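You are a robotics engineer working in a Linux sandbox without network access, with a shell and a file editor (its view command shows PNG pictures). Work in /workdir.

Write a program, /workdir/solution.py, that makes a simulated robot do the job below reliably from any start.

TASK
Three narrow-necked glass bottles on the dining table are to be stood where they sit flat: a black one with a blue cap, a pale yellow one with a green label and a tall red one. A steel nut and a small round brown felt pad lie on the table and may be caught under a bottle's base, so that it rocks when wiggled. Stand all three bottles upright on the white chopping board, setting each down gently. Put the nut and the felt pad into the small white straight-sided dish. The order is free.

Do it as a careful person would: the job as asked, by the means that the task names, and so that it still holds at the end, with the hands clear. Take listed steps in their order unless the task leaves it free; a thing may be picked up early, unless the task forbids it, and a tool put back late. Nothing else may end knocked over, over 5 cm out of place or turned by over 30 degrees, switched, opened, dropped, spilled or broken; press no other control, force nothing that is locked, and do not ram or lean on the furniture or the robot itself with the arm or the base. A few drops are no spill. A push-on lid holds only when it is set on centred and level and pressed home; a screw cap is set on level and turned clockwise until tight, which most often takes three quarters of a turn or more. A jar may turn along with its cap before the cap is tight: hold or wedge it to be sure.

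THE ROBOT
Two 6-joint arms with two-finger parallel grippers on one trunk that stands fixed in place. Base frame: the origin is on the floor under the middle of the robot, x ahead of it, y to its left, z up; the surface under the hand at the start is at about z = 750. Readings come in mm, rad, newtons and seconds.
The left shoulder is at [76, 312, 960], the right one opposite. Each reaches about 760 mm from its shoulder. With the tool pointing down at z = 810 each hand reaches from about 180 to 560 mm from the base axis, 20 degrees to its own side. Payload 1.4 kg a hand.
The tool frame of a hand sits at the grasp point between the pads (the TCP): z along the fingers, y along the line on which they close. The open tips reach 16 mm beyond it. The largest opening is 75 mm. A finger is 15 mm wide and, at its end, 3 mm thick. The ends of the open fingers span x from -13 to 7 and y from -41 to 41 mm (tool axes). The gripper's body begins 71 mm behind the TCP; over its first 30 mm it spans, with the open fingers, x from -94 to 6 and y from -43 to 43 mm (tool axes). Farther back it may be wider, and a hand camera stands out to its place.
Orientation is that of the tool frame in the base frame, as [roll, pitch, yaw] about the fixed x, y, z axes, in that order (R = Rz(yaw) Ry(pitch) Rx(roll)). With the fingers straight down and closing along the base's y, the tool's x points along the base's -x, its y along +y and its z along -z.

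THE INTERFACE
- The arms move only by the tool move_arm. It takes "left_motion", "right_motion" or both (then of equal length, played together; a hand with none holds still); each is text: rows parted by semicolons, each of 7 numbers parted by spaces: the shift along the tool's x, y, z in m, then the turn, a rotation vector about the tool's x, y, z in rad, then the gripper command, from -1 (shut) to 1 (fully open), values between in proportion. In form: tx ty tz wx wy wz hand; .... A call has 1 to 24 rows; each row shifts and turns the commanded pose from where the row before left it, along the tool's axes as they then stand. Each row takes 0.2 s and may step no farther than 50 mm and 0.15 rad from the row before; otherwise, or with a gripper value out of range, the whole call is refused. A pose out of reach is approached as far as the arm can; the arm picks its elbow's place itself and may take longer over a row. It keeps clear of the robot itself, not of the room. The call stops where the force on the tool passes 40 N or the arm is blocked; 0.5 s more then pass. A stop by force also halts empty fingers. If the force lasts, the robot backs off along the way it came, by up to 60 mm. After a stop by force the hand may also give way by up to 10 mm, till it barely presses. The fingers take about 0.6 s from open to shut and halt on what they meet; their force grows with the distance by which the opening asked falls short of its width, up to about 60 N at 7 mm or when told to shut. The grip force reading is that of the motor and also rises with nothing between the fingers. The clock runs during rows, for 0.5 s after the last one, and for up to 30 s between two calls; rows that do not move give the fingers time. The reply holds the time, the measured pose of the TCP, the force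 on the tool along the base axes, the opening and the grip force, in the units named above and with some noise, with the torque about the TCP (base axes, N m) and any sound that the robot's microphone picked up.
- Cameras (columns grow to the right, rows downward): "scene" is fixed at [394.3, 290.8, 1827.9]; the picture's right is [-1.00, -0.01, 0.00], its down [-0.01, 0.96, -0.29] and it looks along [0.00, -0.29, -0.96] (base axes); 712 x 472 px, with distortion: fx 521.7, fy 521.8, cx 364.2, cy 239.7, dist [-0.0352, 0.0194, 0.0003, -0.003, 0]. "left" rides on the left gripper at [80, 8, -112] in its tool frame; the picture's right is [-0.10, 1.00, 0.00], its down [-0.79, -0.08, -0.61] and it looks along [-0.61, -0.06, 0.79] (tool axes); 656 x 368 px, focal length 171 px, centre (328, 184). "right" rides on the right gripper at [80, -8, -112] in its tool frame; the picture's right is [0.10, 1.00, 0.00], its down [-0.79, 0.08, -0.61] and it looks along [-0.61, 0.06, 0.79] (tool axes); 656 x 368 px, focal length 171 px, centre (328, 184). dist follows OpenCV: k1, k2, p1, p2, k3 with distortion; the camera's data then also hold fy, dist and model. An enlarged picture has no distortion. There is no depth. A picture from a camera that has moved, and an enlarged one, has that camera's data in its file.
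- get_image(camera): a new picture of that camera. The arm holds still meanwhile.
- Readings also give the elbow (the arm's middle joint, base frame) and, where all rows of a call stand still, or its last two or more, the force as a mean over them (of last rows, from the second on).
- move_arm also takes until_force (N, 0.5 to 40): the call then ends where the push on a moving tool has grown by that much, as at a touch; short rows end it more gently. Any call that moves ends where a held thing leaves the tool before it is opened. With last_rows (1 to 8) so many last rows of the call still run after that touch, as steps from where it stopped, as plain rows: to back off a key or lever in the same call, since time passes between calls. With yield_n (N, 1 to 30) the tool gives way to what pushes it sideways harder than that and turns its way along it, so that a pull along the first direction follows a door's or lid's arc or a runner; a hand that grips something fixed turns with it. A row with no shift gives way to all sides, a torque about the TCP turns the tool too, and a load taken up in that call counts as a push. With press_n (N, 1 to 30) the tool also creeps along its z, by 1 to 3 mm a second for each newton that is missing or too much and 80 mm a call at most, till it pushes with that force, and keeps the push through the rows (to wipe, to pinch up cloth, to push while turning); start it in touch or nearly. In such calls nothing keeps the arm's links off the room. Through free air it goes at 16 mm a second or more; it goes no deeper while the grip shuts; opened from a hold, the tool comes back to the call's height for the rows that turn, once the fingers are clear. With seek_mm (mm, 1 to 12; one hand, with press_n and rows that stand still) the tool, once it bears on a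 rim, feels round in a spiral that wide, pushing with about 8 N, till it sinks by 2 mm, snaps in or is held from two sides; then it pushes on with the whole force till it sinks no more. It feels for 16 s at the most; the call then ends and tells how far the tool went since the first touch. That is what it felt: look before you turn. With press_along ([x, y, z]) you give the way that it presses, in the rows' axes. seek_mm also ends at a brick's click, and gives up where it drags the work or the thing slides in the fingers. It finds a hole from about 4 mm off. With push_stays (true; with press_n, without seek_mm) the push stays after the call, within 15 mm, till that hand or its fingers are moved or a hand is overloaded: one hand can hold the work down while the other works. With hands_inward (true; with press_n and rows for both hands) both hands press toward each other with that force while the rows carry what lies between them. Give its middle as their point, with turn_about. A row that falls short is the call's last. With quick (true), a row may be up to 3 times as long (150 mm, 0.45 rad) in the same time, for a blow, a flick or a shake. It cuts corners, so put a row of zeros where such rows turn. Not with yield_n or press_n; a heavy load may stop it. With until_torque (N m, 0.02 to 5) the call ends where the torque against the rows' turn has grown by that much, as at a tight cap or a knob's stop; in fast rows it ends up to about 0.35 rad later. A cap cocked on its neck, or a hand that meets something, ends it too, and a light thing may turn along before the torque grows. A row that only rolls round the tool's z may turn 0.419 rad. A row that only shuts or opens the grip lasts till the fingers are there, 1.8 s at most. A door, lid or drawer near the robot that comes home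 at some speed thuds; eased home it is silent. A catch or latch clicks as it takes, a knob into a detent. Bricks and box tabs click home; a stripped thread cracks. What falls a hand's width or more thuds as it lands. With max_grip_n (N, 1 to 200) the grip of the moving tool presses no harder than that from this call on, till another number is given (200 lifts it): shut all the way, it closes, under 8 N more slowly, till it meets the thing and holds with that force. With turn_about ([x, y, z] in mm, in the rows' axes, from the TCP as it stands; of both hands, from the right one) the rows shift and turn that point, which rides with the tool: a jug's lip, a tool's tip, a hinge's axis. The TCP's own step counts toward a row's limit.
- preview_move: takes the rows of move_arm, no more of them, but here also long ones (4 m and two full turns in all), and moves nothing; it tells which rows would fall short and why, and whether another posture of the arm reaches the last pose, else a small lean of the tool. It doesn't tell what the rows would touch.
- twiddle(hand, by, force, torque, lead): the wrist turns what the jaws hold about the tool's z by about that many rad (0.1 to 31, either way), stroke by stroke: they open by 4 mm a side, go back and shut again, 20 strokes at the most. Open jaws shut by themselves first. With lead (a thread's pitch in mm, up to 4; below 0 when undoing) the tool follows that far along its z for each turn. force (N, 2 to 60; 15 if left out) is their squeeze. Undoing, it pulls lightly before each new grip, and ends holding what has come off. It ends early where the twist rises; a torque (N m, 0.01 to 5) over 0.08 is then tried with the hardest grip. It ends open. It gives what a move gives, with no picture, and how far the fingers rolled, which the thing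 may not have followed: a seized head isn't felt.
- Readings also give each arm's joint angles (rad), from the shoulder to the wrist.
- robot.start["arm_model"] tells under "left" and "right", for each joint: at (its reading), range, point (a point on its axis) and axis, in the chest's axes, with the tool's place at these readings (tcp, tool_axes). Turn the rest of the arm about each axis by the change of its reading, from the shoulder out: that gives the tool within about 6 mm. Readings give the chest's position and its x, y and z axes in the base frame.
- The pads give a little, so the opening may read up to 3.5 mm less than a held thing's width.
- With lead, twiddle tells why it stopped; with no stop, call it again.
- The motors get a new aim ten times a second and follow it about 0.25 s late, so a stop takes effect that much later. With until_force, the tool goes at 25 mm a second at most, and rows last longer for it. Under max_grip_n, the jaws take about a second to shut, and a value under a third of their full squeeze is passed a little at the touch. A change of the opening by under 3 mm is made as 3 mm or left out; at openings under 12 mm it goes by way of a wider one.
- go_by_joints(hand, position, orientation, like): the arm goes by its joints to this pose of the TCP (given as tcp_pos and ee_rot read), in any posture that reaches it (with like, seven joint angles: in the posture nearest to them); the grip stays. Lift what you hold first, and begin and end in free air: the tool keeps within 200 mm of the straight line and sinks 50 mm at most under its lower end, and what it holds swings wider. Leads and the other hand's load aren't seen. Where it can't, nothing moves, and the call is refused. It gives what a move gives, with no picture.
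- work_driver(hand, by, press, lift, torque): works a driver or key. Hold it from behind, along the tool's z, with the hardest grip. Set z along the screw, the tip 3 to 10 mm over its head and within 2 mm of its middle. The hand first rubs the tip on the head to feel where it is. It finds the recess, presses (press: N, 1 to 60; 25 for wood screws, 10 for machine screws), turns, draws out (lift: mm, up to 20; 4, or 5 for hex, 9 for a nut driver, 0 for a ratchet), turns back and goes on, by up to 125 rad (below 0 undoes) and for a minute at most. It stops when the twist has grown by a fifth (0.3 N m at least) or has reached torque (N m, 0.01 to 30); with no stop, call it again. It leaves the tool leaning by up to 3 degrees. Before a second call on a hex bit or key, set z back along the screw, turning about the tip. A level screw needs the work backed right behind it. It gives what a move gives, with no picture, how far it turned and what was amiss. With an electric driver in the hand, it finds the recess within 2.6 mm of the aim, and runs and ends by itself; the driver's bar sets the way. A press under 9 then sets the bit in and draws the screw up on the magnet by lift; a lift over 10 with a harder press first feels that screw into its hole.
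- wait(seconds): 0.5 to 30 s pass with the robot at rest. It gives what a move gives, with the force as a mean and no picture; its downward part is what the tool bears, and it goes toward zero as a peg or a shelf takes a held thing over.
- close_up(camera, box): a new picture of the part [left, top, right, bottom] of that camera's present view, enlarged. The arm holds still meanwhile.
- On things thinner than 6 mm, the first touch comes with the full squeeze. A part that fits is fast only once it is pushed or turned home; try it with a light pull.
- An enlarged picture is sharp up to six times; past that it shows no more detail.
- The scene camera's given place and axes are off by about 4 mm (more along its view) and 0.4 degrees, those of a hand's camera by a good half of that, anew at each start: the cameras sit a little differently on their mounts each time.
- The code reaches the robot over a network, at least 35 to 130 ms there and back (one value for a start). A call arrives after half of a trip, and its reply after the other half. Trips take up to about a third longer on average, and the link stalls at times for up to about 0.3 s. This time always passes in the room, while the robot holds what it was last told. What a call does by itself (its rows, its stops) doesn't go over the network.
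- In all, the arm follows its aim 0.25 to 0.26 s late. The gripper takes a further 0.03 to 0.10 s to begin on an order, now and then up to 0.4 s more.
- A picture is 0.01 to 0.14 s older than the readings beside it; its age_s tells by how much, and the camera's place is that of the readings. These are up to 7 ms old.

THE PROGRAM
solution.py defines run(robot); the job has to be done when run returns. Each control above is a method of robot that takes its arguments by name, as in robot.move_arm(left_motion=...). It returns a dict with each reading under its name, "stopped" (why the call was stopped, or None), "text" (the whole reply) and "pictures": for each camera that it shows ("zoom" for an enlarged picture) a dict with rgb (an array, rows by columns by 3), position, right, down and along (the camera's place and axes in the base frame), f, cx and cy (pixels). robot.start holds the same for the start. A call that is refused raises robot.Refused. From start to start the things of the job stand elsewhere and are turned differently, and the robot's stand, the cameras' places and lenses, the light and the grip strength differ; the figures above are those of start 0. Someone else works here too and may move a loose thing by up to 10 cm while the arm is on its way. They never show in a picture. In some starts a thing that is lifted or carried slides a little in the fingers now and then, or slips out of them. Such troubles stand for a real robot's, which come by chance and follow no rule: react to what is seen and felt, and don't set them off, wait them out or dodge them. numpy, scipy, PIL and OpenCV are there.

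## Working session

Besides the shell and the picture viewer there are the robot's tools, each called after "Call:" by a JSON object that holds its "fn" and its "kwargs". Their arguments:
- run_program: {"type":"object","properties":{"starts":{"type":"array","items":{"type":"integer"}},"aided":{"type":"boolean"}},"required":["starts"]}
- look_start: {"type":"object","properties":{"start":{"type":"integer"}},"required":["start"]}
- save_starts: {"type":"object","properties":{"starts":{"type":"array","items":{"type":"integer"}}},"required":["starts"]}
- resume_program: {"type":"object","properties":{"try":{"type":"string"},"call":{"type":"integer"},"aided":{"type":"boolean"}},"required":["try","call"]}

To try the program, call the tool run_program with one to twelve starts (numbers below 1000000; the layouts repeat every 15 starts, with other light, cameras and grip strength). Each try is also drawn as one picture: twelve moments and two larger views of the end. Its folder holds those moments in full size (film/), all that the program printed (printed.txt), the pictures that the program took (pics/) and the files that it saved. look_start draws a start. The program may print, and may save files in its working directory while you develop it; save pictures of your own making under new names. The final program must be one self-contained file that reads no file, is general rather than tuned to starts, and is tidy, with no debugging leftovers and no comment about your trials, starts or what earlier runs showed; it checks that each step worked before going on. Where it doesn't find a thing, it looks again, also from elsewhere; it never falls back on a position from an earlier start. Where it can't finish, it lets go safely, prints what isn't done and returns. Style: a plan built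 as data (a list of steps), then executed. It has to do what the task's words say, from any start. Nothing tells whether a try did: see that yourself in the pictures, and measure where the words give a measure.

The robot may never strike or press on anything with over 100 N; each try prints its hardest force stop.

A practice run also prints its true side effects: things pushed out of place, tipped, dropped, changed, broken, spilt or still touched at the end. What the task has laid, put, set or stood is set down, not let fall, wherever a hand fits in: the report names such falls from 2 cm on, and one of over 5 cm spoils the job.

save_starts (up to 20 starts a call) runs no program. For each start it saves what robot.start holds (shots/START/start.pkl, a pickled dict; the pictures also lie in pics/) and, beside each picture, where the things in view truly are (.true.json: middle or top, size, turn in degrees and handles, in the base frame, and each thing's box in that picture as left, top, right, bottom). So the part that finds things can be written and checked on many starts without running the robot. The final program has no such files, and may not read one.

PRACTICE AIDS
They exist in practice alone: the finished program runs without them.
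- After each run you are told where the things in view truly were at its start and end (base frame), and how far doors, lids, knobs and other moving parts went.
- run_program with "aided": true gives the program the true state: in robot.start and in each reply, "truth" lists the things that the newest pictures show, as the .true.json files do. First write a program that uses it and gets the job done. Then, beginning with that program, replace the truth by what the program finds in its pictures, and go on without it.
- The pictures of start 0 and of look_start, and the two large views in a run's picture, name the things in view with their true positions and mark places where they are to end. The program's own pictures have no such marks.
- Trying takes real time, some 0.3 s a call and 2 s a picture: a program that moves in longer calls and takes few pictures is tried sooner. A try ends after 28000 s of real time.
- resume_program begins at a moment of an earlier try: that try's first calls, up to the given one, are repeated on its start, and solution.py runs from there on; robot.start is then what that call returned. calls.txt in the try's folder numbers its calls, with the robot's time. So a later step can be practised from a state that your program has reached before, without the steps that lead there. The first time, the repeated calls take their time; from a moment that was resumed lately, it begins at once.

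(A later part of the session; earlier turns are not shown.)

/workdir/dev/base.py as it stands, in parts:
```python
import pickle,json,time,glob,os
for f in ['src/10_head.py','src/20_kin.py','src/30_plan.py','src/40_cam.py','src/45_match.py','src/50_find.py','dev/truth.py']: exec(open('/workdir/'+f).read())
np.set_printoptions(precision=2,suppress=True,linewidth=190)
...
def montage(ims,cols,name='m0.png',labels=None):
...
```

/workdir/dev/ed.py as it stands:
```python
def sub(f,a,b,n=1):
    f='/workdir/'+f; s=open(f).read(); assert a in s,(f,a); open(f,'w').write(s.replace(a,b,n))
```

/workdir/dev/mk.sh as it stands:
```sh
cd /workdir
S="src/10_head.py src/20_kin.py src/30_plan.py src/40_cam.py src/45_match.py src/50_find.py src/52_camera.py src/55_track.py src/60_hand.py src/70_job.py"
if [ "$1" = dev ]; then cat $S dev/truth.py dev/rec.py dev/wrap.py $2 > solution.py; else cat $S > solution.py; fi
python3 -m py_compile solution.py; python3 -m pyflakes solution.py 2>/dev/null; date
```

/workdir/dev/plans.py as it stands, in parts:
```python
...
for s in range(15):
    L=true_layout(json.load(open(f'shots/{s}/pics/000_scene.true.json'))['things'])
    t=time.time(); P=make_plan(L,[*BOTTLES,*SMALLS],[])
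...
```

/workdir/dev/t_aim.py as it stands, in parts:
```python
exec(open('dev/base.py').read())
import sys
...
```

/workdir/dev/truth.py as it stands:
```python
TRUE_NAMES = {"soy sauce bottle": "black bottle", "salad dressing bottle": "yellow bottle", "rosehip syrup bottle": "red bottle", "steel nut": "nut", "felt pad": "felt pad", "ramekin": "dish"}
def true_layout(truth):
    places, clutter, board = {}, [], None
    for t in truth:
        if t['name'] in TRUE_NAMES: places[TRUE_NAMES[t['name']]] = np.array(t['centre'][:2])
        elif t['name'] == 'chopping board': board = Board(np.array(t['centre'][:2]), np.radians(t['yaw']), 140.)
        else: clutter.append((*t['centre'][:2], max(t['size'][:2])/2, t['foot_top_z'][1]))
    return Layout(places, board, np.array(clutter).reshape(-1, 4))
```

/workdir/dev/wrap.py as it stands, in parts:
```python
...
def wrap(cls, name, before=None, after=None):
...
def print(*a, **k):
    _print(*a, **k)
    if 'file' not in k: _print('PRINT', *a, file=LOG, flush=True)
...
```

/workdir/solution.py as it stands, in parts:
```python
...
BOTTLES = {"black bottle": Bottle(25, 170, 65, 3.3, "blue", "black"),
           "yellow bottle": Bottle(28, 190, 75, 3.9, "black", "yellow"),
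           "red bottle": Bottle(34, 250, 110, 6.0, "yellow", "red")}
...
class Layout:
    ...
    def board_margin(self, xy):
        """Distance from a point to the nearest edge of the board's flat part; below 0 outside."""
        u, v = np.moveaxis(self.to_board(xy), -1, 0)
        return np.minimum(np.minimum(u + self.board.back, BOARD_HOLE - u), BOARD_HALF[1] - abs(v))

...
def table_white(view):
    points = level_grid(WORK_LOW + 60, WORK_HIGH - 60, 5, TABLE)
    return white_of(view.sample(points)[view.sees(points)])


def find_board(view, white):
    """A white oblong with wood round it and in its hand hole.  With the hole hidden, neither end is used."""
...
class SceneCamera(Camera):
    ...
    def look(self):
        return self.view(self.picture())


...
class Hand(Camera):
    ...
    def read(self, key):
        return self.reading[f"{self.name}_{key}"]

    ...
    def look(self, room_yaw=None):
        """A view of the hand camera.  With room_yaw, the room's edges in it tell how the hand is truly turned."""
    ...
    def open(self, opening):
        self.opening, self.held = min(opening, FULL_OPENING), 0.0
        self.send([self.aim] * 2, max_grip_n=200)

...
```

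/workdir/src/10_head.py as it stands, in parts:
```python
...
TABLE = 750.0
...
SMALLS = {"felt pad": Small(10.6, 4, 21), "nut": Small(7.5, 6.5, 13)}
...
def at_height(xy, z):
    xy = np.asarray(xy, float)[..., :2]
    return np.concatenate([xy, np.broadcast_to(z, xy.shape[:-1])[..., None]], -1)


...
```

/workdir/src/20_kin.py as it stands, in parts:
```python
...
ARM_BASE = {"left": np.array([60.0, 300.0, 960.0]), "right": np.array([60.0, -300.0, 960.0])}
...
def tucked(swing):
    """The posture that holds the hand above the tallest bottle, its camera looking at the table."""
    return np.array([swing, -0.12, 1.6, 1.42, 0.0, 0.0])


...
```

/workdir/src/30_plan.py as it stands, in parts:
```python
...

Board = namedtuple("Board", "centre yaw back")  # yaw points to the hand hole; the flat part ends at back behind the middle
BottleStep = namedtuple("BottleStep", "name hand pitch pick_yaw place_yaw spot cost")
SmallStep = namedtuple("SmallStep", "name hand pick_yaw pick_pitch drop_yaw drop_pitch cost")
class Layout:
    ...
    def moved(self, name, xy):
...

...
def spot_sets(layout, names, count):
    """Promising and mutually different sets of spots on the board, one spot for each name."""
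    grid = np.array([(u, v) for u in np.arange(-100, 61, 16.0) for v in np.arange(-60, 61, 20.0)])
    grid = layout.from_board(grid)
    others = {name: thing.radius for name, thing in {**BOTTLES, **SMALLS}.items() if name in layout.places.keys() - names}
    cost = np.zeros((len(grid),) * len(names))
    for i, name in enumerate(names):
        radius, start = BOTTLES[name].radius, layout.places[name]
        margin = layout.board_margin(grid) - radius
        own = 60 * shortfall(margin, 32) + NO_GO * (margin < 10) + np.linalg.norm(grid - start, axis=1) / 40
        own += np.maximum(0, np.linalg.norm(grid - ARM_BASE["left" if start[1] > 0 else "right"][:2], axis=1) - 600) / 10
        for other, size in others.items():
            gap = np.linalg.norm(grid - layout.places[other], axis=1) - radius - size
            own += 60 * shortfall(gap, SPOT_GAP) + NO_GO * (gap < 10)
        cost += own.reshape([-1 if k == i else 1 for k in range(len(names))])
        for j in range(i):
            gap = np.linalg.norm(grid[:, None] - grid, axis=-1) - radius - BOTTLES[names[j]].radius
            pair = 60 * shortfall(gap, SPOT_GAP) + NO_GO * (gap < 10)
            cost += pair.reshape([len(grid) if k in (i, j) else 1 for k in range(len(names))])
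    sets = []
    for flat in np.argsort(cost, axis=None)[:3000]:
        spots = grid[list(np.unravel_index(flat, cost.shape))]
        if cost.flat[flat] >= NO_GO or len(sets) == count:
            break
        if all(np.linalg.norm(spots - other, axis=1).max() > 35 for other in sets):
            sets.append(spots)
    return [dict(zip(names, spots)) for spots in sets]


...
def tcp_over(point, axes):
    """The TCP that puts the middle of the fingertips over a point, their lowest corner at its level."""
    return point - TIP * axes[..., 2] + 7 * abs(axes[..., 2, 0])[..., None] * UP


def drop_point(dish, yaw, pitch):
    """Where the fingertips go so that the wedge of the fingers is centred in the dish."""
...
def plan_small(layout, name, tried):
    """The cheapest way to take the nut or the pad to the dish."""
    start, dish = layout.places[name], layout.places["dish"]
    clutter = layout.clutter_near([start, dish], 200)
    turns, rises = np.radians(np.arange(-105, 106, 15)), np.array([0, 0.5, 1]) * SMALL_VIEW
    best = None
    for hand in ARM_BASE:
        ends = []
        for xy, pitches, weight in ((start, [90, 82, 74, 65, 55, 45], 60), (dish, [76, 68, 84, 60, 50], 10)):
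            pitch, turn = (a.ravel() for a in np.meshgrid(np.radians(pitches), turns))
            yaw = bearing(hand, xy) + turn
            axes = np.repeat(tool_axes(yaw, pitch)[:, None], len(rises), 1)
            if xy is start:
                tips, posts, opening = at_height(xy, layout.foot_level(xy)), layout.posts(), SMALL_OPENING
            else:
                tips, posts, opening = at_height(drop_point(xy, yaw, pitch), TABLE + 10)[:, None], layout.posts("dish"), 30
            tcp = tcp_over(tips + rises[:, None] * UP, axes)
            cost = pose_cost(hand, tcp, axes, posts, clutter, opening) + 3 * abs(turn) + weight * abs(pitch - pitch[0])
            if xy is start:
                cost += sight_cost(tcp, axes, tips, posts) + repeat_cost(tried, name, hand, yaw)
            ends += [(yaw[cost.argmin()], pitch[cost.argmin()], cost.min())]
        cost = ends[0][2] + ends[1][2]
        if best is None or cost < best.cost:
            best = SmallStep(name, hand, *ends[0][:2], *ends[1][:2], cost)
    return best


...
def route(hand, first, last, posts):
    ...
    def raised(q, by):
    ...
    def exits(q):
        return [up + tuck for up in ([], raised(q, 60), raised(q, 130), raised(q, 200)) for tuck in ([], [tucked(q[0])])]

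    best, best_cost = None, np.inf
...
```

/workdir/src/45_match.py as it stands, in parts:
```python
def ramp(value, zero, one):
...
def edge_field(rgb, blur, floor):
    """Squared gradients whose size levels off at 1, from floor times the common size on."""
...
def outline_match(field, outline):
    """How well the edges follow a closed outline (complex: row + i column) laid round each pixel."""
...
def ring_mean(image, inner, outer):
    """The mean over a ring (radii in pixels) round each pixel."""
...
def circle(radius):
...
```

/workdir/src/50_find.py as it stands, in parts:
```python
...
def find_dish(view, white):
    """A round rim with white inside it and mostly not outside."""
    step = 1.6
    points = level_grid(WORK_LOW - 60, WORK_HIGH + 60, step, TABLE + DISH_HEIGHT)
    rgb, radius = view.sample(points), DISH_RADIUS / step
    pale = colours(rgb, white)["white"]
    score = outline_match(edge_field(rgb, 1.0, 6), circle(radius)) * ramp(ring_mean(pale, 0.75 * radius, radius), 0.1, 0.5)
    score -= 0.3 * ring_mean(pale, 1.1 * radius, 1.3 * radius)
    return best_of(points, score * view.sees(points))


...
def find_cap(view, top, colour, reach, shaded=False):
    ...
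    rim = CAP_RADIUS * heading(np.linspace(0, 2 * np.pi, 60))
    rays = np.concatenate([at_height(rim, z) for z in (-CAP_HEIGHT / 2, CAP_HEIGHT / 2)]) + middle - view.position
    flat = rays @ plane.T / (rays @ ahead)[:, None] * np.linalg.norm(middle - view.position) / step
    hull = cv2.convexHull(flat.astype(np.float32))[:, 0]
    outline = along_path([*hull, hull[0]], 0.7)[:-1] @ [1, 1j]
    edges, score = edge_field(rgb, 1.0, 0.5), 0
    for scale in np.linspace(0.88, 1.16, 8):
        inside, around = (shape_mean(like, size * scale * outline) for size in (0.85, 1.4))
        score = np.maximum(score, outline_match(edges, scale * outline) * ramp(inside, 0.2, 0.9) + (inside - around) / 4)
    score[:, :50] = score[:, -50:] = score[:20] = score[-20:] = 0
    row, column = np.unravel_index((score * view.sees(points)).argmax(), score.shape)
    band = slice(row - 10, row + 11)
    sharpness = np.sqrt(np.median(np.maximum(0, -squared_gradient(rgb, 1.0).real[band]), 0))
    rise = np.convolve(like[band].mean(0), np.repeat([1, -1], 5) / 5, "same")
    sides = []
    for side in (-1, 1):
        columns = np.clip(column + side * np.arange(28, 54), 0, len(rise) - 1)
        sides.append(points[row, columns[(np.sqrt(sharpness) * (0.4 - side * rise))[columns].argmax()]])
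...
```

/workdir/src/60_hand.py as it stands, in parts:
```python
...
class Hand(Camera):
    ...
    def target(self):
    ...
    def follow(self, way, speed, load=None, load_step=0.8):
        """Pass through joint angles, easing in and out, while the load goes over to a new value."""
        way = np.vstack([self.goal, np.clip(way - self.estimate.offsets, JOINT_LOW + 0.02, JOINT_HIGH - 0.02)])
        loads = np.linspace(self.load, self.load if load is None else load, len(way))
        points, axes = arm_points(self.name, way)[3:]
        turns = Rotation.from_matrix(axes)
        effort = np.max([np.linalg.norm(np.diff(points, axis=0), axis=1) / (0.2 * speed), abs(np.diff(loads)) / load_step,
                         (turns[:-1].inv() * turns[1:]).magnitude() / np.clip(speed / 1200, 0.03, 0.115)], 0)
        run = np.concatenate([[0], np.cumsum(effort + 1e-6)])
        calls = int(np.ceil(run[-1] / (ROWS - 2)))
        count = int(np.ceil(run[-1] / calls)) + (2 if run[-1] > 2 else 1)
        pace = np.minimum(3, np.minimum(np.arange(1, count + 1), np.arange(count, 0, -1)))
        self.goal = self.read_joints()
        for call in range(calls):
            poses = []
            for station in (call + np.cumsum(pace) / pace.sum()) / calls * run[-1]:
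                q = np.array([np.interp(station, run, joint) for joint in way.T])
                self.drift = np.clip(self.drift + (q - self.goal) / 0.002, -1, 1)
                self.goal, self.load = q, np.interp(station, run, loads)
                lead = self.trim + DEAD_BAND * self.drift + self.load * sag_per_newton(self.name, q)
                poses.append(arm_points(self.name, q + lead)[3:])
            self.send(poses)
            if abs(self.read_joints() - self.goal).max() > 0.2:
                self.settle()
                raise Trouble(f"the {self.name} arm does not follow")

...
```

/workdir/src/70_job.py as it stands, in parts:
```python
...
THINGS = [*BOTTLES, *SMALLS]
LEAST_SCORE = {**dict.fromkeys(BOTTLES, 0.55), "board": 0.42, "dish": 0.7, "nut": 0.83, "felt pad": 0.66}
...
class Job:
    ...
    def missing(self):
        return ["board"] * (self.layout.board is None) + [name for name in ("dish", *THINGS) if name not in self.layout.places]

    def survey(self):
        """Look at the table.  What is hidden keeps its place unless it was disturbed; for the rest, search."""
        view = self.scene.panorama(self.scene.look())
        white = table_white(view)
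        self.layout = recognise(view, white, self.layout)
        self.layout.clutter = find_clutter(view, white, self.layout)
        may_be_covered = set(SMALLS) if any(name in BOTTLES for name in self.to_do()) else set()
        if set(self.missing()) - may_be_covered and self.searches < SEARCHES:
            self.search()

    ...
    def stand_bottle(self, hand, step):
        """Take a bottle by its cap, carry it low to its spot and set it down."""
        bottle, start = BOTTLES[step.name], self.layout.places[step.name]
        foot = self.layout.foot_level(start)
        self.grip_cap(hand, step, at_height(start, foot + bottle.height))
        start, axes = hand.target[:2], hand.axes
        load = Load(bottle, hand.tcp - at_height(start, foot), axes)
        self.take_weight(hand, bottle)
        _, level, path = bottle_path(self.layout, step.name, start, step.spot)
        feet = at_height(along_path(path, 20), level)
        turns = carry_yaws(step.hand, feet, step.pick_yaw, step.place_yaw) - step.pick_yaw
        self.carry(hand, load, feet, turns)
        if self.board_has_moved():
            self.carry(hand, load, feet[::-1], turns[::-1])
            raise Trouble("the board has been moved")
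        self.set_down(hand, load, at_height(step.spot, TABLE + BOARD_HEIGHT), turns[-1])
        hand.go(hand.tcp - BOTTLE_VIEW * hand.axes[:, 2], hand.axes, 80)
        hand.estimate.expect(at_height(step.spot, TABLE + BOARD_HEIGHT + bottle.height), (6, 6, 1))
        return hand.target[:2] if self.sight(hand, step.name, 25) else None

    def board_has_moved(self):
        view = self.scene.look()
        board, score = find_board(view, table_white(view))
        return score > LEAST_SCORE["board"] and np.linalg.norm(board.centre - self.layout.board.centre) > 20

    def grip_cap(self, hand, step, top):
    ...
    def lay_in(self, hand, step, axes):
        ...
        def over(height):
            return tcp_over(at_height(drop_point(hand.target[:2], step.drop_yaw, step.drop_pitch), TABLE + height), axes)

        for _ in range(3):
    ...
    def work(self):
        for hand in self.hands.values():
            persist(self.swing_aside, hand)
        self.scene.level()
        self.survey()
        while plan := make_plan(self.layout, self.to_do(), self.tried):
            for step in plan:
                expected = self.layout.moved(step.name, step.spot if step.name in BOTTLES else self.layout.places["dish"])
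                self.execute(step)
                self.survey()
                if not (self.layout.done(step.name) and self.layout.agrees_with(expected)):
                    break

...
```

```bash
cd /workdir; python3 - <<'E'
exec(open('/workdir/dev/ed.py').read())
J='src/70_job.py'
sub(J,'if self.board_has_moved():','if self.spot_is_gone(step):')
sub(J,'''    def board_has_moved(self):
        view = self.scene.look()
        board, score = find_board(view, table_white(view))
        return score > LEAST_SCORE["board"] and np.linalg.norm(board.centre - self.layout.board.centre) > 20
''','''    def spot_is_gone(self, step):
        """Whether the board has been moved so far that the bottle would not stand on it."""
        view = self.scene.look()
        board, score = find_board(view, table_white(view))
        shift = board.centre - self.layout.board.centre
        return (score > LEAST_SCORE["board"] and np.linalg.norm(shift) > 20
                and self.layout.board_margin(step.spot - shift) < BOTTLES[step.name].radius + 3)
''')
E
cat > dev/mk.py <<'E'
import sys,glob,ast,re
parts=[open(f).read().strip('\n') for f in sorted(glob.glob('/workdir/src/*.py'))]
s='\n\n\n'.join(parts)+'\n'
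for i,l in enumerate(s.split('\n'),1):
    if len(l)>120 or l!=l.rstrip(): print('long',i,len(l),l[:70])
T=ast.parse(s); used=[n.id for n in ast.walk(T) if isinstance(n,ast.Name) and isinstance(n.ctx,ast.Load)]+[n.attr for n in ast.walk(T) if isinstance(n,ast.Attribute) and isinstance(n.ctx,ast.Load)]
defs={n.name for n in ast.walk(T) if isinstance(n,(ast.FunctionDef,ast.ClassDef))}|{n.id for n in ast.walk(T) if isinstance(n,ast.Name) and isinstance(n.ctx,ast.Store)}|{a.asname or a.name for n in ast.walk(T) if isinstance(n,(ast.Import,ast.ImportFrom)) for a in n.names}|{n.attr for n in ast.walk(T) if isinstance(n,ast.Attribute) and isinstance(n.ctx,ast.Store)}|{n.arg for n in ast.walk(T) if isinstance(n,ast.arg)}
print('unused',defs-set(used)-{'_','__init__','run'})
if len(sys.argv)>1: s+='\n\n'+'\n'.join(open('/workdir/'+f).read() for f in ['dev/truth.py','dev/rec.py','dev/wrap.py']+sys.argv[2:])
compile(s,'solution.py','exec'); open('/workdir/solution.py','w').write(s)
E
printf 'cd /workdir; python3 dev/mk.py "$@"; date\n' > dev/mk.sh; sh dev/mk.sh
```

```text
long 178 123 Board = namedtuple("Board", "centre yaw back")  # yaw points to the ha
long 362 122     others = {name: thing.radius for name, thing in {**BOTTLES, **SMAL
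long 368 121         own += np.maximum(0, np.linalg.norm(grid - ARM_BASE["left" if 
long 441 123                 tips, posts, opening = at_height(drop_point(xy, yaw, p
long 493 121         return [up + tuck for up in ([], raised(q, 60), raised(q, 130)
long 733 123     score = outline_match(edge_field(rgb, 1.0, 6), circle(radius)) * r
long 819 121         score = np.maximum(score, outline_match(edges, scale * outline
long 1080 122         effort = np.max([np.linalg.norm(np.diff(points, axis=0), axis=
long 1196 127         return ["board"] * (self.layout.board is None) + [name for nam
long 1377 121             return tcp_over(at_height(drop_point(hand.target[:2], step
long 1443 122                 expected = self.layout.moved(step.name, step.spot if s
unused set()
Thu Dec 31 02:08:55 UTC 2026
```

```bash
cd /workdir; python3 - <<'E'
exec(open('/workdir/dev/ed.py').read())
P='src/30_plan.py'
sub(P,'''Board = namedtuple("Board", "centre yaw back")  # yaw points to the hand hole; the flat part ends at back behind the middle
''','''# A board's yaw points to its hand hole; its flat part ends at the distance back behind its middle.
Board = namedtuple("Board", "centre yaw back")
''')
sub(P,'''    others = {name: thing.radius for name, thing in {**BOTTLES, **SMALLS}.items() if name in layout.places.keys() - names}
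''','''    others = {name: thing.radius for name, thing in {**BOTTLES, **SMALLS}.items()
              if name in layout.places and name not in names}
''')
sub(P,'''        own += np.maximum(0, np.linalg.norm(grid - ARM_BASE["left" if start[1] > 0 else "right"][:2], axis=1) - 600) / 10
''','''        reach = np.linalg.norm(grid - ARM_BASE["left" if start[1] > 0 else "right"][:2], axis=1)
        own += np.maximum(0, reach - 600) / 10
''')
sub(P,'''                tips, posts, opening = at_height(drop_point(xy, yaw, pitch), TABLE + 10)[:, None], layout.posts("dish"), 30
''','''                tips = at_height(drop_point(xy, yaw, pitch), TABLE + 10)[:, None]
                posts, opening = layout.posts("dish"), 30
''')
sub(P,'''        return [up + tuck for up in ([], raised(q, 60), raised(q, 130), raised(q, 200)) for tuck in ([], [tucked(q[0])])]
''','''        rises = [[], raised(q, 60), raised(q, 130), raised(q, 200)]
        return [rise + tuck for rise in rises for tuck in ([], [tucked(q[0])])]
''')
F='src/50_find.py'
sub(F,'''    score = outline_match(edge_field(rgb, 1.0, 6), circle(radius)) * ramp(ring_mean(pale, 0.75 * radius, radius), 0.1, 0.5)
''','''    score = outline_match(edge_field(rgb, 1.0, 6), circle(radius))
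    score *= ramp(ring_mean(pale, 0.75 * radius, radius), 0.1, 0.5)
''')
sub(F,'''        score = np.maximum(score, outline_match(edges, scale * outline) * ramp(inside, 0.2, 0.9) + (inside - around) / 4)
''','''        match = outline_match(edges, scale * outline) * ramp(inside, 0.2, 0.9)
        score = np.maximum(score, match + (inside - around) / 4)
''')
H='src/60_hand.py'
sub(H,'''        effort = np.max([np.linalg.norm(np.diff(points, axis=0), axis=1) / (0.2 * speed), abs(np.diff(loads)) / load_step,
                         (turns[:-1].inv() * turns[1:]).magnitude() / np.clip(speed / 1200, 0.03, 0.115)], 0)
''','''        effort = np.max([np.linalg.norm(np.diff(points, axis=0), axis=1) / (0.2 * speed),
                         (turns[:-1].inv() * turns[1:]).magnitude() / np.clip(speed / 1200, 0.03, 0.115),
                         abs(np.diff(loads)) / load_step], 0)
''')
J='src/70_job.py'
sub(J,'''        return ["board"] * (self.layout.board is None) + [name for name in ("dish", *THINGS) if name not in self.layout.places]
''','''        names = {"dish", *THINGS} - self.layout.places.keys()
        return names if self.layout.board else names | {"board"}
''')
sub(J,'if set(self.missing()) - may_be_covered','if self.missing() - may_be_covered')
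sub(J,'''            return tcp_over(at_height(drop_point(hand.target[:2], step.drop_yaw, step.drop_pitch), TABLE + height), axes)
''','''            tips = drop_point(hand.target[:2], step.drop_yaw, step.drop_pitch)
            return tcp_over(at_height(tips, TABLE + height), axes)
''')
sub(J,'''                expected = self.layout.moved(step.name, step.spot if step.name in BOTTLES else self.layout.places["dish"])
''','''                goal = step.spot if step.name in BOTTLES else self.layout.places["dish"]
                expected = self.layout.moved(step.name, goal)
''')
exec(open('dev/base.py').read())
for s in range(15):
    T=json.load(open(f'shots/{s}/pics/000_scene.true.json'))['things']; L=true_layout(T)
    print(s,[round(min(np.linalg.norm(L.places[n]-L.places[b])-BOTTLES[b].radius for b in BOTTLES)) for n in SMALLS if n in L.places],[round(min(np.linalg.norm(L.places[b]-L.places[a]) for a in BOTTLES if a!=b)) for b in BOTTLES],[t['tilt'] for t in T if 'bottle' in t['name']],[round(L.board_margin(L.places[b])) for b in BOTTLES])
E
sh dev/mk.sh
```

```text
0 [68, 195] [163, 508, 163] [0, 0, 0] [-93, -176, -117]
1 [132, 153] [140, 549, 140] [0, 0, 0] [-70, -269, -76]
2 [201, 144] [102, 583, 102] [0, 0, 0] [-134, -211, -146]
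3 [121, 64] [268, 306, 268] [0, 0, 0] [-101, -93, -123]
4 [195, 64] [233, 435, 233] [0, 0, 0] [-94, -188, -121]
5 [141, 76] [386, 482, 386] [0, 0, 0] [-148, -212, -120]
6 [62, 85] [211, 413, 211] [0, 0, 0] [-197, -118, -168]
7 [235, 85] [252, 542, 252] [0, 0, 0] [-177, -159, -182]
8 [170, 108] [235, 235, 258] [0, 0, 0] [-180, -108, -80]
9 [161, 45] [234, 413, 234] [0, 0, 0] [-168, -197, -146]
10 [130, 77] [319, 356, 319] [0, 0, 0] [-48, -193, -112]
11 [183, 243] [196, 532, 196] [0, 0, 0] [-94, -212, -93]
12 [86, 72] [91, 438, 91] [0, 0, 0] [-163, -163, -72]
13 [135, 56] [259, 259, 296] [0, 0, 0] [-172, -156, -138]
14 [50, 117] [246, 502, 246] [0, 0, 0] [-169, -177, -65]
unused set()
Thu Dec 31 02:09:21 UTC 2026
```

Call:
{"fn": "run_program", "kwargs": {"starts": [105,106,107,108,109,110,111,112,113,114,115,116]}}

```text
start 105: the program ran to its end; ended at 237 s after 214 calls; force stops 0; side effects: none; picture: runs/015_start105/film.png
truly, at the start (base frame, mm): soy sauce bottle middle [423.0, 269.0, 835.0], turned -45.0 degrees; chopping board middle [582.0, 63.0, 755.0], turned 85.0 degrees; steel nut middle [398.0, -16.0, 753.0], turned 4.0 degrees; ramekin middle [325.0, 73.0, 773.0], turned -121.0 degrees; salad dressing bottle middle [411.0, -239.0, 845.0], turned -138.0 degrees; felt pad middle [506.0, -228.0, 752.0], turned -155.0 degrees; rosehip syrup bottle middle [586.0, 278.0, 875.0], turned 102.0 degrees; used cereal bowl middle [600.0, 400.0, 780.0], turned -90.0 degrees
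truly, at the end (base frame, mm): soy sauce bottle middle [531.0, 106.0, 846.0], turned -63.0 degrees; chopping board middle [582.0, 63.0, 755.0], turned 85.0 degrees; steel nut middle [320.0, 83.0, 760.0], turned 35.0 degrees; ramekin middle [325.0, 73.0, 773.0], turned -121.0 degrees; salad dressing bottle middle [531.0, 0.0, 856.0], turned -113.0 degrees; felt pad middle [325.0, 71.0, 756.0], turned -111.0 degrees; rosehip syrup bottle middle [621.0, 91.0, 886.0], turned 81.0 degrees
Done: the bottles stand on the board, and the nut and the felt pad lie in the dish.

start 106: the program ran to its end; ended at 248 s after 212 calls; force stops 0; side effects: none; picture: runs/015_start106/film.png
truly, at the start (base frame, mm): soy sauce bottle middle [414.0, 216.0, 835.0], turned 46.0 degrees; chopping board middle [633.0, 58.0, 755.0], turned 3.0 degrees; steel nut middle [328.0, 60.0, 753.0], turned 49.0 degrees; ramekin middle [312.0, -130.0, 773.0], turned -10.0 degrees; salad dressing bottle middle [330.0, -327.0, 845.0], turned -176.0 degrees; felt pad middle [488.0, -301.0, 752.0], turned -66.0 degrees; rosehip syrup bottle middle [553.0, 230.0, 875.0], turned 31.0 degrees; used cereal bowl middle [600.0, 400.0, 780.0], turned -90.0 degrees
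truly, at the end (base frame, mm): soy sauce bottle middle [548.0, 93.0, 846.0], turned 38.0 degrees; chopping board middle [633.0, 58.0, 755.0], turned 3.0 degrees; steel nut middle [310.0, -124.0, 761.0], turned 32.0 degrees; ramekin middle [312.0, -130.0, 773.0], turned -10.0 degrees; salad dressing bottle middle [580.0, 14.0, 856.0], turned -135.0 degrees; felt pad middle [308.0, -134.0, 756.0], turned -32.0 degrees; rosehip syrup bottle middle [647.0, 98.0, 886.0], turned 20.0 degrees
Done: the bottles stand on the board, and the nut and the felt pad lie in the dish.

start 107: the program ran to its end; ended at 218 s after 204 calls; force stops 0; side effects: none; picture: runs/015_start107/film.png
truly, at the start (base frame, mm): soy sauce bottle middle [404.0, 244.0, 835.0], turned 100.0 degrees; chopping board middle [590.0, -30.0, 755.0], turned -90.0 degrees; steel nut middle [277.0, 132.0, 753.0], turned 101.0 degrees; ramekin middle [395.0, 31.0, 773.0], turned -24.0 degrees; salad dressing bottle middle [389.0, -339.0, 845.0], turned 61.0 degrees; felt pad middle [400.0, -110.0, 752.0], turned -23.0 degrees; rosehip syrup bottle middle [505.0, 256.0, 875.0], turned 96.0 degrees; used cereal bowl middle [600.0, 400.0, 780.0], turned -90.0 degrees
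truly, at the end (base frame, mm): soy sauce bottle middle [551.0, 48.0, 846.0], turned 82.0 degrees; chopping board middle [590.0, -30.0, 755.0], turned -90.0 degrees; steel nut middle [388.0, 38.0, 760.0], turned 97.0 degrees; ramekin middle [395.0, 31.0, 773.0], turned -24.0 degrees; salad dressing bottle middle [553.0, -64.0, 856.0], turned 93.0 degrees; felt pad middle [395.0, 27.0, 756.0], turned -8.0 degrees; rosehip syrup bottle middle [636.0, 1.0, 886.0], turned 74.0 degrees
Done: the bottles stand on the board, and the nut and the felt pad lie in the dish.

start 108: the program ran to its end; ended at 215 s after 192 calls; force stops 0; side effects: none; picture: runs/015_start108/film.png
truly, at the start (base frame, mm): soy sauce bottle middle [389.0, 112.0, 835.0], turned -10.0 degrees; chopping board middle [590.0, 20.0, 755.0], turned -90.0 degrees; steel nut middle [300.0, 114.0, 753.0], turned 23.0 degrees; ramekin middle [381.0, 0.0, 773.0], turned -92.0 degrees; salad dressing bottle middle [506.0, -171.0, 845.0], turned -106.0 degrees; felt pad middle [358.0, -158.0, 752.0], turned -160.0 degrees; rosehip syrup bottle middle [596.0, 283.0, 875.0], turned 117.0 degrees
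truly, at the end (base frame, mm): soy sauce bottle middle [563.0, 64.0, 846.0], turned -5.0 degrees; chopping board middle [590.0, 20.0, 755.0], turned -90.0 degrees; steel nut middle [379.0, 1.0, 761.0], turned -25.0 degrees; ramekin middle [381.0, 0.0, 773.0], turned -92.0 degrees; salad dressing bottle middle [591.0, -27.0, 856.0], turned -95.0 degrees; felt pad middle [378.0, -7.0, 756.0], turned -143.0 degrees; rosehip syrup bottle middle [638.0, 108.0, 886.0], turned 100.0 degrees
Done: the bottles stand on the board, and the nut and the felt pad lie in the dish.

start 109: the program ran to its end; ended at 221 s after 203 calls; force stops 0; side effects: none; picture: runs/015_start109/film.png
truly, at the start (base frame, mm): soy sauce bottle middle [396.0, 112.0, 835.0], turned -47.0 degrees; chopping board middle [590.0, -30.0, 755.0], turned -90.0 degrees; steel nut middle [508.0, 188.0, 753.0], turned -43.0 degrees; ramekin middle [300.0, -60.0, 773.0], turned 66.0 degrees; salad dressing bottle middle [472.0, -316.0, 845.0], turned -125.0 degrees; felt pad middle [285.0, -195.0, 752.0], turned -43.0 degrees; rosehip syrup bottle middle [596.0, 231.0, 875.0], turned 151.0 degrees; used cereal bowl middle [600.0, 400.0, 780.0], turned -90.0 degrees
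truly, at the end (base frame, mm): soy sauce bottle middle [546.0, 54.0, 846.0], turned -45.0 degrees; chopping board middle [590.0, -30.0, 755.0], turned -90.0 degrees; steel nut middle [300.0, -57.0, 761.0], turned -121.0 degrees; ramekin middle [300.0, -60.0, 773.0], turned 66.0 degrees; salad dressing bottle middle [537.0, -59.0, 856.0], turned -96.0 degrees; felt pad middle [296.0, -64.0, 756.0], turned -25.0 degrees; rosehip syrup bottle middle [624.0, -14.0, 886.0], turned 129.0 degrees
Done: the bottles stand on the board, and the nut and the felt pad lie in the dish.

start 110: the program ran to its end; ended at 230 s after 205 calls; force stops 0; side effects: none; picture: runs/015_start110/film.png
truly, at the start (base frame, mm): soy sauce bottle middle [342.0, 70.0, 835.0], turned -180.0 degrees; chopping board middle [590.0, -80.0, 755.0], turned -90.0 degrees; steel nut middle [323.0, 169.0, 753.0], turned 43.0 degrees; ramekin middle [297.0, -146.0, 773.0], turned 167.0 degrees; salad dressing bottle middle [487.0, -390.0, 845.0], turned 154.0 degrees; felt pad middle [343.0, -302.0, 752.0], turned -94.0 degrees; rosehip syrup bottle middle [712.0, 180.0, 875.0], turned -117.0 degrees
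truly, at the end (base frame, mm): soy sauce bottle middle [552.0, -4.0, 846.0], turned -173.0 degrees; chopping board middle [590.0, -80.0, 755.0], turned -90.0 degrees; steel nut middle [296.0, -142.0, 761.0], turned 4.0 degrees; ramekin middle [297.0, -146.0, 773.0], turned 167.0 degrees; salad dressing bottle middle [551.0, -114.0, 856.0], turned -174.0 degrees; felt pad middle [295.0, -150.0, 756.0], turned -47.0 degrees; rosehip syrup bottle middle [642.0, -49.0, 886.0], turned -138.0 degrees
Done: the bottles stand on the board, and the nut and the felt pad lie in the dish.

start 111: the program ran to its end; ended at 270 s after 245 calls; force stops 0; side effects: none; picture: runs/015_start111/film.png
truly, at the start (base frame, mm): soy sauce bottle middle [303.0, 114.0, 835.0], turned 169.0 degrees; chopping board middle [575.0, -137.0, 755.0], turned -96.0 degrees; steel nut middle [425.0, 90.0, 753.0], turned -158.0 degrees; ramekin middle [346.0, -26.0, 773.0], turned -130.0 degrees; salad dressing bottle middle [339.0, -297.0, 845.0], turned -144.0 degrees; felt pad middle [369.0, -212.0, 752.0], turned 156.0 degrees; rosehip syrup bottle middle [503.0, 180.0, 875.0], turned -155.0 degrees; egg cup middle [600.0, -450.0, 776.0], turned -90.0 degrees
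truly, at the end (base frame, mm): soy sauce bottle middle [559.0, -49.0, 846.0], turned 103.0 degrees; chopping board middle [575.0, -137.0, 755.0], turned -96.0 degrees; steel nut middle [342.0, -22.0, 761.0], turned -177.0 degrees; ramekin middle [346.0, -27.0, 773.0], turned -130.0 degrees; salad dressing bottle middle [536.0, -160.0, 856.0], turned -123.0 degrees; felt pad middle [343.0, -31.0, 756.0], turned -162.0 degrees; rosehip syrup bottle middle [621.0, -104.0, 886.0], turned -172.0 degrees
black bottle: the left hand lost its grip
Done: the bottles stand on the board, and the nut and the felt pad lie in the dish.

start 112: the program ran to its end; ended at 262 s after 226 calls; force stops 0; side effects: none; picture: runs/015_start112/film.png
truly, at the start (base frame, mm): soy sauce bottle middle [288.0, 222.0, 835.0], turned 125.0 degrees; chopping board middle [586.0, -7.0, 755.0], turned -85.0 degrees; steel nut middle [415.0, 263.0, 753.0], turned 127.0 degrees; ramekin middle [390.0, 53.0, 773.0], turned -115.0 degrees; salad dressing bottle middle [513.0, -271.0, 845.0], turned 51.0 degrees; felt pad middle [394.0, -36.0, 752.0], turned 79.0 degrees; rosehip syrup bottle middle [524.0, 311.0, 875.0], turned -72.0 degrees
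truly, at the end (base frame, mm): soy sauce bottle middle [546.0, 73.0, 846.0], turned 96.0 degrees; chopping board middle [586.0, -7.0, 755.0], turned -85.0 degrees; steel nut middle [384.0, 55.0, 761.0], turned 75.0 degrees; ramekin middle [390.0, 54.0, 773.0], turned -115.0 degrees; salad dressing bottle middle [558.0, -43.0, 856.0], turned 75.0 degrees; felt pad middle [388.0, 59.0, 756.0], turned 163.0 degrees; rosehip syrup bottle middle [625.0, 37.0, 886.0], turned -99.0 degrees
nut: the nut is not where it was seen
Done: the bottles stand on the board, and the nut and the felt pad lie in the dish.

start 113: the program ran to its end; ended at 244 s after 206 calls; force stops 0; side effects: none; picture: runs/015_start113/film.png
truly, at the start (base frame, mm): soy sauce bottle middle [301.0, 165.0, 835.0], turned 91.0 degrees; chopping board middle [579.0, 25.0, 755.0], turned -91.0 degrees; steel nut middle [413.0, 296.0, 753.0], turned -90.0 degrees; ramekin middle [353.0, 68.0, 773.0], turned 62.0 degrees; salad dressing bottle middle [369.0, -60.0, 845.0], turned -9.0 degrees; felt pad middle [353.0, -257.0, 752.0], turned 67.0 degrees; rosehip syrup bottle middle [546.0, 246.0, 875.0], turned -99.0 degrees; used cereal bowl middle [600.0, 450.0, 780.0], turned -90.0 degrees
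truly, at the end (base frame, mm): soy sauce bottle middle [631.0, 43.0, 846.0], turned 59.0 degrees; chopping board middle [579.0, 25.0, 755.0], turned -91.0 degrees; steel nut middle [346.0, 77.0, 760.0], turned -127.0 degrees; ramekin middle [352.0, 68.0, 773.0], turned 62.0 degrees; salad dressing bottle middle [517.0, -12.0, 856.0], turned 8.0 degrees; felt pad middle [346.0, 63.0, 756.0], turned 111.0 degrees; rosehip syrup bottle middle [536.0, 87.0, 886.0], turned -116.0 degrees
Done: the bottles stand on the board, and the nut and the felt pad lie in the dish.

start 114: the program ran to its end; ended at 231 s after 212 calls; force stops 0; side effects: none; picture: runs/015_start114/film.png
truly, at the start (base frame, mm): soy sauce bottle middle [311.0, 90.0, 835.0], turned 6.0 degrees; chopping board middle [576.0, 24.0, 755.0], turned 87.0 degrees; steel nut middle [377.0, 68.0, 753.0], turned 142.0 degrees; ramekin middle [387.0, -82.0, 773.0], turned 131.0 degrees; salad dressing bottle middle [427.0, -306.0, 845.0], turned -125.0 degrees; felt pad middle [306.0, -96.0, 752.0], turned 58.0 degrees; rosehip syrup bottle middle [455.0, 275.0, 875.0], turned 24.0 degrees
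truly, at the end (base frame, mm): soy sauce bottle middle [626.0, -7.0, 846.0], turned -22.0 degrees; chopping board middle [576.0, 24.0, 755.0], turned 87.0 degrees; steel nut middle [385.0, -79.0, 761.0], turned 129.0 degrees; ramekin middle [387.0, -82.0, 773.0], turned 131.0 degrees; salad dressing bottle middle [543.0, -62.0, 856.0], turned -96.0 degrees; felt pad middle [384.0, -77.0, 756.0], turned 157.0 degrees; rosehip syrup bottle middle [557.0, 60.0, 886.0], turned 2.0 degrees
Done: the bottles stand on the board, and the nut and the felt pad lie in the dish.

start 115: the program ran to its end; ended at 247 s after 215 calls; force stops 0; side effects: none; picture: runs/015_start115/film.png
truly, at the start (base frame, mm): soy sauce bottle middle [442.0, 110.0, 835.0], turned 25.0 degrees; chopping board middle [590.0, 20.0, 755.0], turned -90.0 degrees; steel nut middle [340.0, 116.0, 753.0], turned 70.0 degrees; ramekin middle [425.0, -88.0, 773.0], turned 71.0 degrees; salad dressing bottle middle [297.0, -215.0, 845.0], turned -123.0 degrees; felt pad middle [450.0, -256.0, 752.0], turned -94.0 degrees; rosehip syrup bottle middle [717.0, 272.0, 875.0], turned -41.0 degrees; used cereal bowl middle [600.0, 450.0, 780.0], turned -90.0 degrees
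truly, at the end (base frame, mm): soy sauce bottle middle [551.0, 59.0, 846.0], turned 25.0 degrees; chopping board middle [591.0, 22.0, 755.0], turned -90.0 degrees; steel nut middle [423.0, -92.0, 761.0], turned 62.0 degrees; ramekin middle [425.0, -88.0, 773.0], turned 71.0 degrees; salad dressing bottle middle [583.0, -22.0, 856.0], turned -76.0 degrees; felt pad middle [423.0, -95.0, 756.0], turned -30.0 degrees; rosehip syrup bottle middle [631.0, 109.0, 886.0], turned -56.0 degrees
felt pad: the felt pad is not where it was seen
Done: the bottles stand on the board, and the nut and the felt pad lie in the dish.

start 116: the program ran to its end; ended at 240 s after 223 calls; force stops 0; side effects: none; picture: runs/015_start116/film.png
truly, at the start (base frame, mm): soy sauce bottle middle [467.0, 206.0, 835.0], turned 153.0 degrees; chopping board middle [629.0, -37.0, 755.0], turned -98.0 degrees; steel nut middle [457.0, -62.0, 753.0], turned -90.0 degrees; ramekin middle [383.0, -42.0, 773.0], turned 69.0 degrees; salad dressing bottle middle [326.0, -307.0, 845.0], turned -74.0 degrees; felt pad middle [530.0, -255.0, 752.0], turned 119.0 degrees; rosehip syrup bottle middle [663.0, 194.0, 875.0], turned 70.0 degrees; used cereal bowl middle [600.0, 350.0, 780.0], turned -90.0 degrees
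truly, at the end (base frame, mm): soy sauce bottle middle [668.0, -25.0, 846.0], turned 124.0 degrees; chopping board middle [629.0, -37.0, 755.0], turned -98.0 degrees; ramekin middle [383.0, -42.0, 773.0], turned 69.0 degrees; salad dressing bottle middle [581.0, -61.0, 856.0], turned -43.0 degrees; felt pad middle [380.0, -45.0, 762.0], turned -148.0 degrees; rosehip syrup bottle middle [597.0, 33.0, 886.0], turned 53.0 degrees
Done: the bottles stand on the board, and the nut and the felt pad lie in the dish.
```

View /workdir/runs/015_start116/film.png

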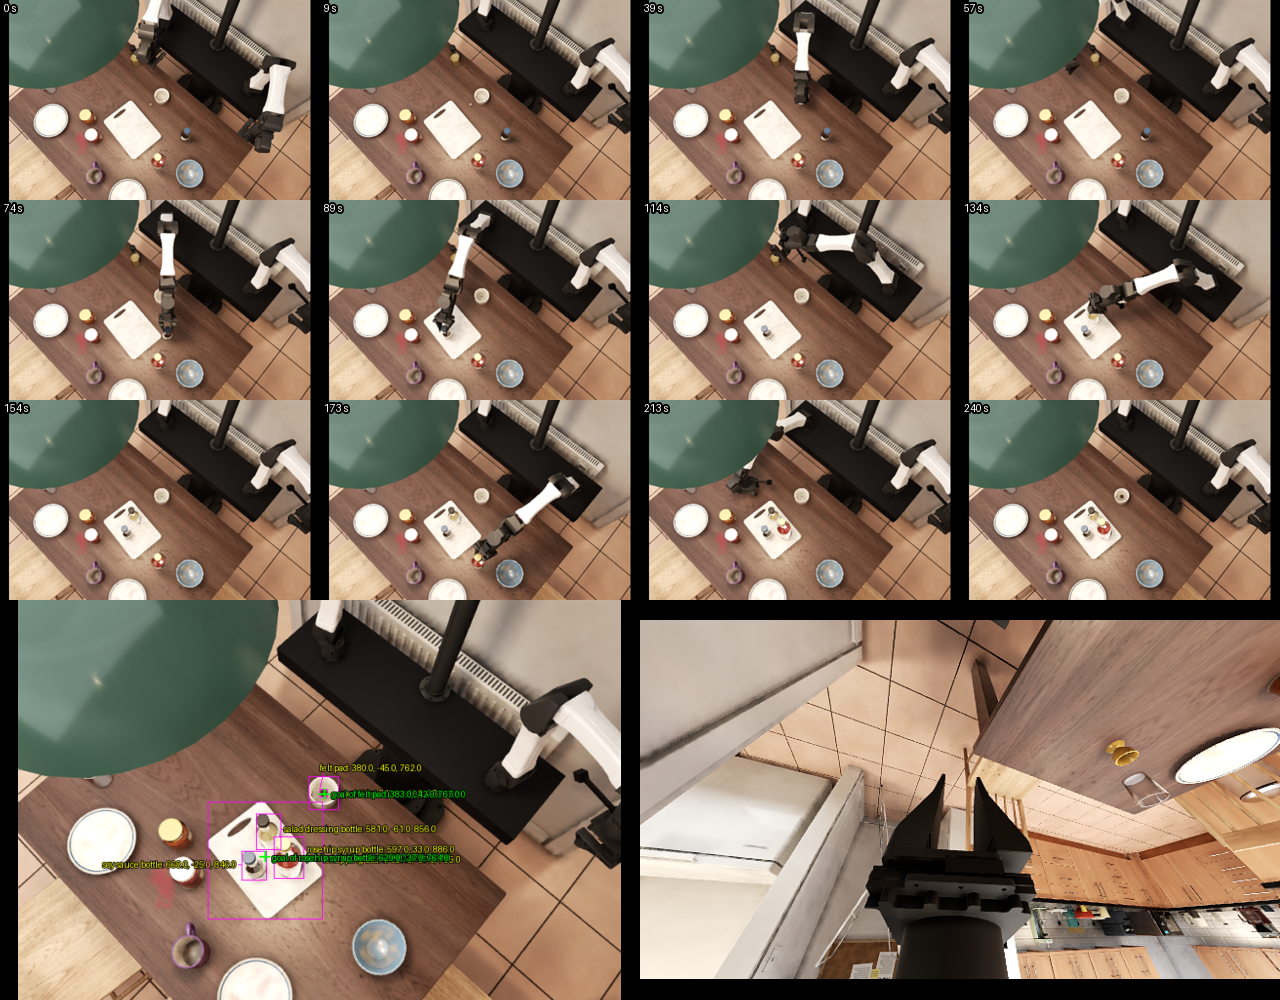

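```bash
cd /workdir; ls runs/015_start116/pics | tail -14 | tr '\n' ' '; ls runs/015_start115/pics | grep png | tr '\n' ' ' | cut -c1-1500
```

```text
242_zoom.json 242_zoom.png 243_zoom.json 243_zoom.png 244_zoom.json 244_zoom.png 245_zoom.json 245_zoom.png 246_zoom.json 246_zoom.png 247_zoom.json 247_zoom.png 248_zoom.json 248_zoom.png 000_left.png 000_right.png 000_scene.png 005_scene.png 006_scene.png 007_zoom.png 008_zoom.png 009_zoom.png 010_zoom.png 011_zoom.png 012_zoom.png 016_left.png 017_zoom.png 020_left.png 021_zoom.png 023_left.png 024_zoom.png 031_left.png 032_zoom.png 035_left.png 036_zoom.png 038_left.png 039_zoom.png 043_left.png 044_zoom.png 046_scene.png 047_left.png 048_zoom.png 056_left.png 057_zoom.png 060_scene.png 061_zoom.png 062_zoom.png 063_zoom.png 064_zoom.png 065_zoom.png 066_zoom.png 069_left.png 070_zoom.png 072_left.png 073_zoom.png 075_left.png 076_zoom.png 082_left.png 083_zoom.png 086_left.png 087_zoom.png 089_scene.png 090_left.png 091_zoom.png 098_left.png 099_zoom.png 102_scene.png 103_zoom.png 104_zoom.png 105_zoom.png 106_zoom.png 107_zoom.png 108_zoom.png 111_left.png 112_zoom.png 114_left.png 115_zoom.png 117_left.png 118_zoom.png 125_left.png 126_zoom.png 131_left.png 132_zoom.png 135_scene.png 136_left.png 137_zoom.png 144_left.png 145_zoom.png 148_scene.png 149_zoom.png 150_zoom.png 151_zoom.png 152_zoom.png 153_zoom.png 154_zoom.png 157_right.png 158_zoom.png 160_right.png 161_zoom.png 166_scene.png 167_zoom.png 168_zoom.png 169_zoom.png 170_zoom.png 171_zoom.png 172_zoom.png 174_right.png 175_zoom.png 178_right.png 179_zoom.png 183_right.png 184_zoom.png 189_right.png 190_zoom.png 197_right.png 198_zoom.png 200_scene.png 201_zoom.png 202_zoom.png 203_zoom.png 204_zoom.png 205_zoom.png 206_zoom.png 208_left.png 209_zoom.png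 213_left.png 214_zoom.png 218_left.png
```

```bash
cd /workdir; python3 - <<'E'
exec(open('dev/base.py').read())
ims=[];lab=[]
for s in range(105,117):
    ims.append(cv2.resize(cv2.imread(f'runs/015_start{s}/pics/006_scene.png')[...,::-1],(356,236),interpolation=cv2.INTER_AREA)); lab.append(s)
fs=sorted(glob.glob('runs/015_start116/pics/*.png')); sc=[i for i,f in enumerate(fs) if 'scene' in f]
for i in (sc[3]-1,sc[-1]-1):
    ims.append(cv2.resize(cv2.imread(fs[i])[...,::-1],(356,200),interpolation=cv2.INTER_AREA)); lab.append(fs[i][-16:])
montage(ims,4,labels=lab)
E
```

```text
[ WARN:0@0.545] global loadsave.cpp:275 findDecoder imread_('runs/015_start106/pics/006_scene.png'): can't open/read file: check file path/integrity
Traceback (most recent call last):
  File "<stdin>", line 4, in <module>
TypeError: 'NoneType' object is not subscriptable
```

View /workdir/m0.png

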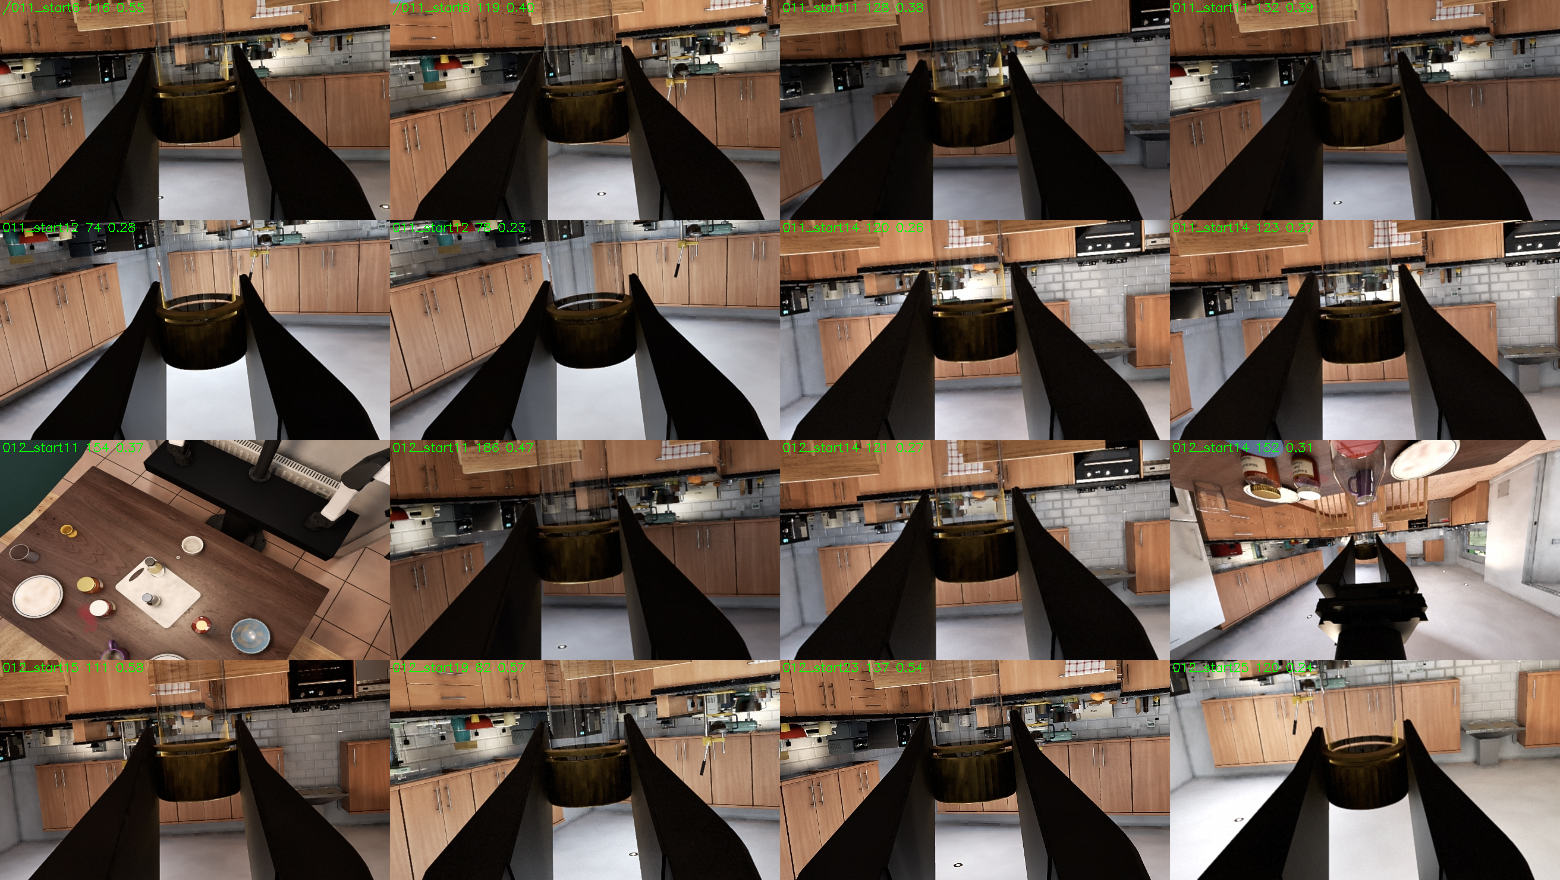

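```bash
cd /workdir; python3 - <<'E'
exec(open('dev/base.py').read())
ims=[];lab=[]
for s in (106,107,110,111,115,116):
    ims.append(cv2.resize(cv2.imread(sorted(glob.glob(f'runs/015_start{s}/pics/*scene.png'))[1])[...,::-1],(356,236),interpolation=cv2.INTER_AREA)); lab.append(s)
fs=sorted(glob.glob('runs/015_start116/pics/*.png')); sc=[i for i,f in enumerate(fs) if 'scene' in f]
for i in (sc[3]-1,sc[-1]-1):
    ims.append(cv2.resize(cv2.imread(fs[i])[...,::-1],(356,200),interpolation=cv2.INTER_AREA)); lab.append(fs[i][-16:])
montage(ims,4,'m1.png',labels=lab)
E
```

```text
(no output)
```

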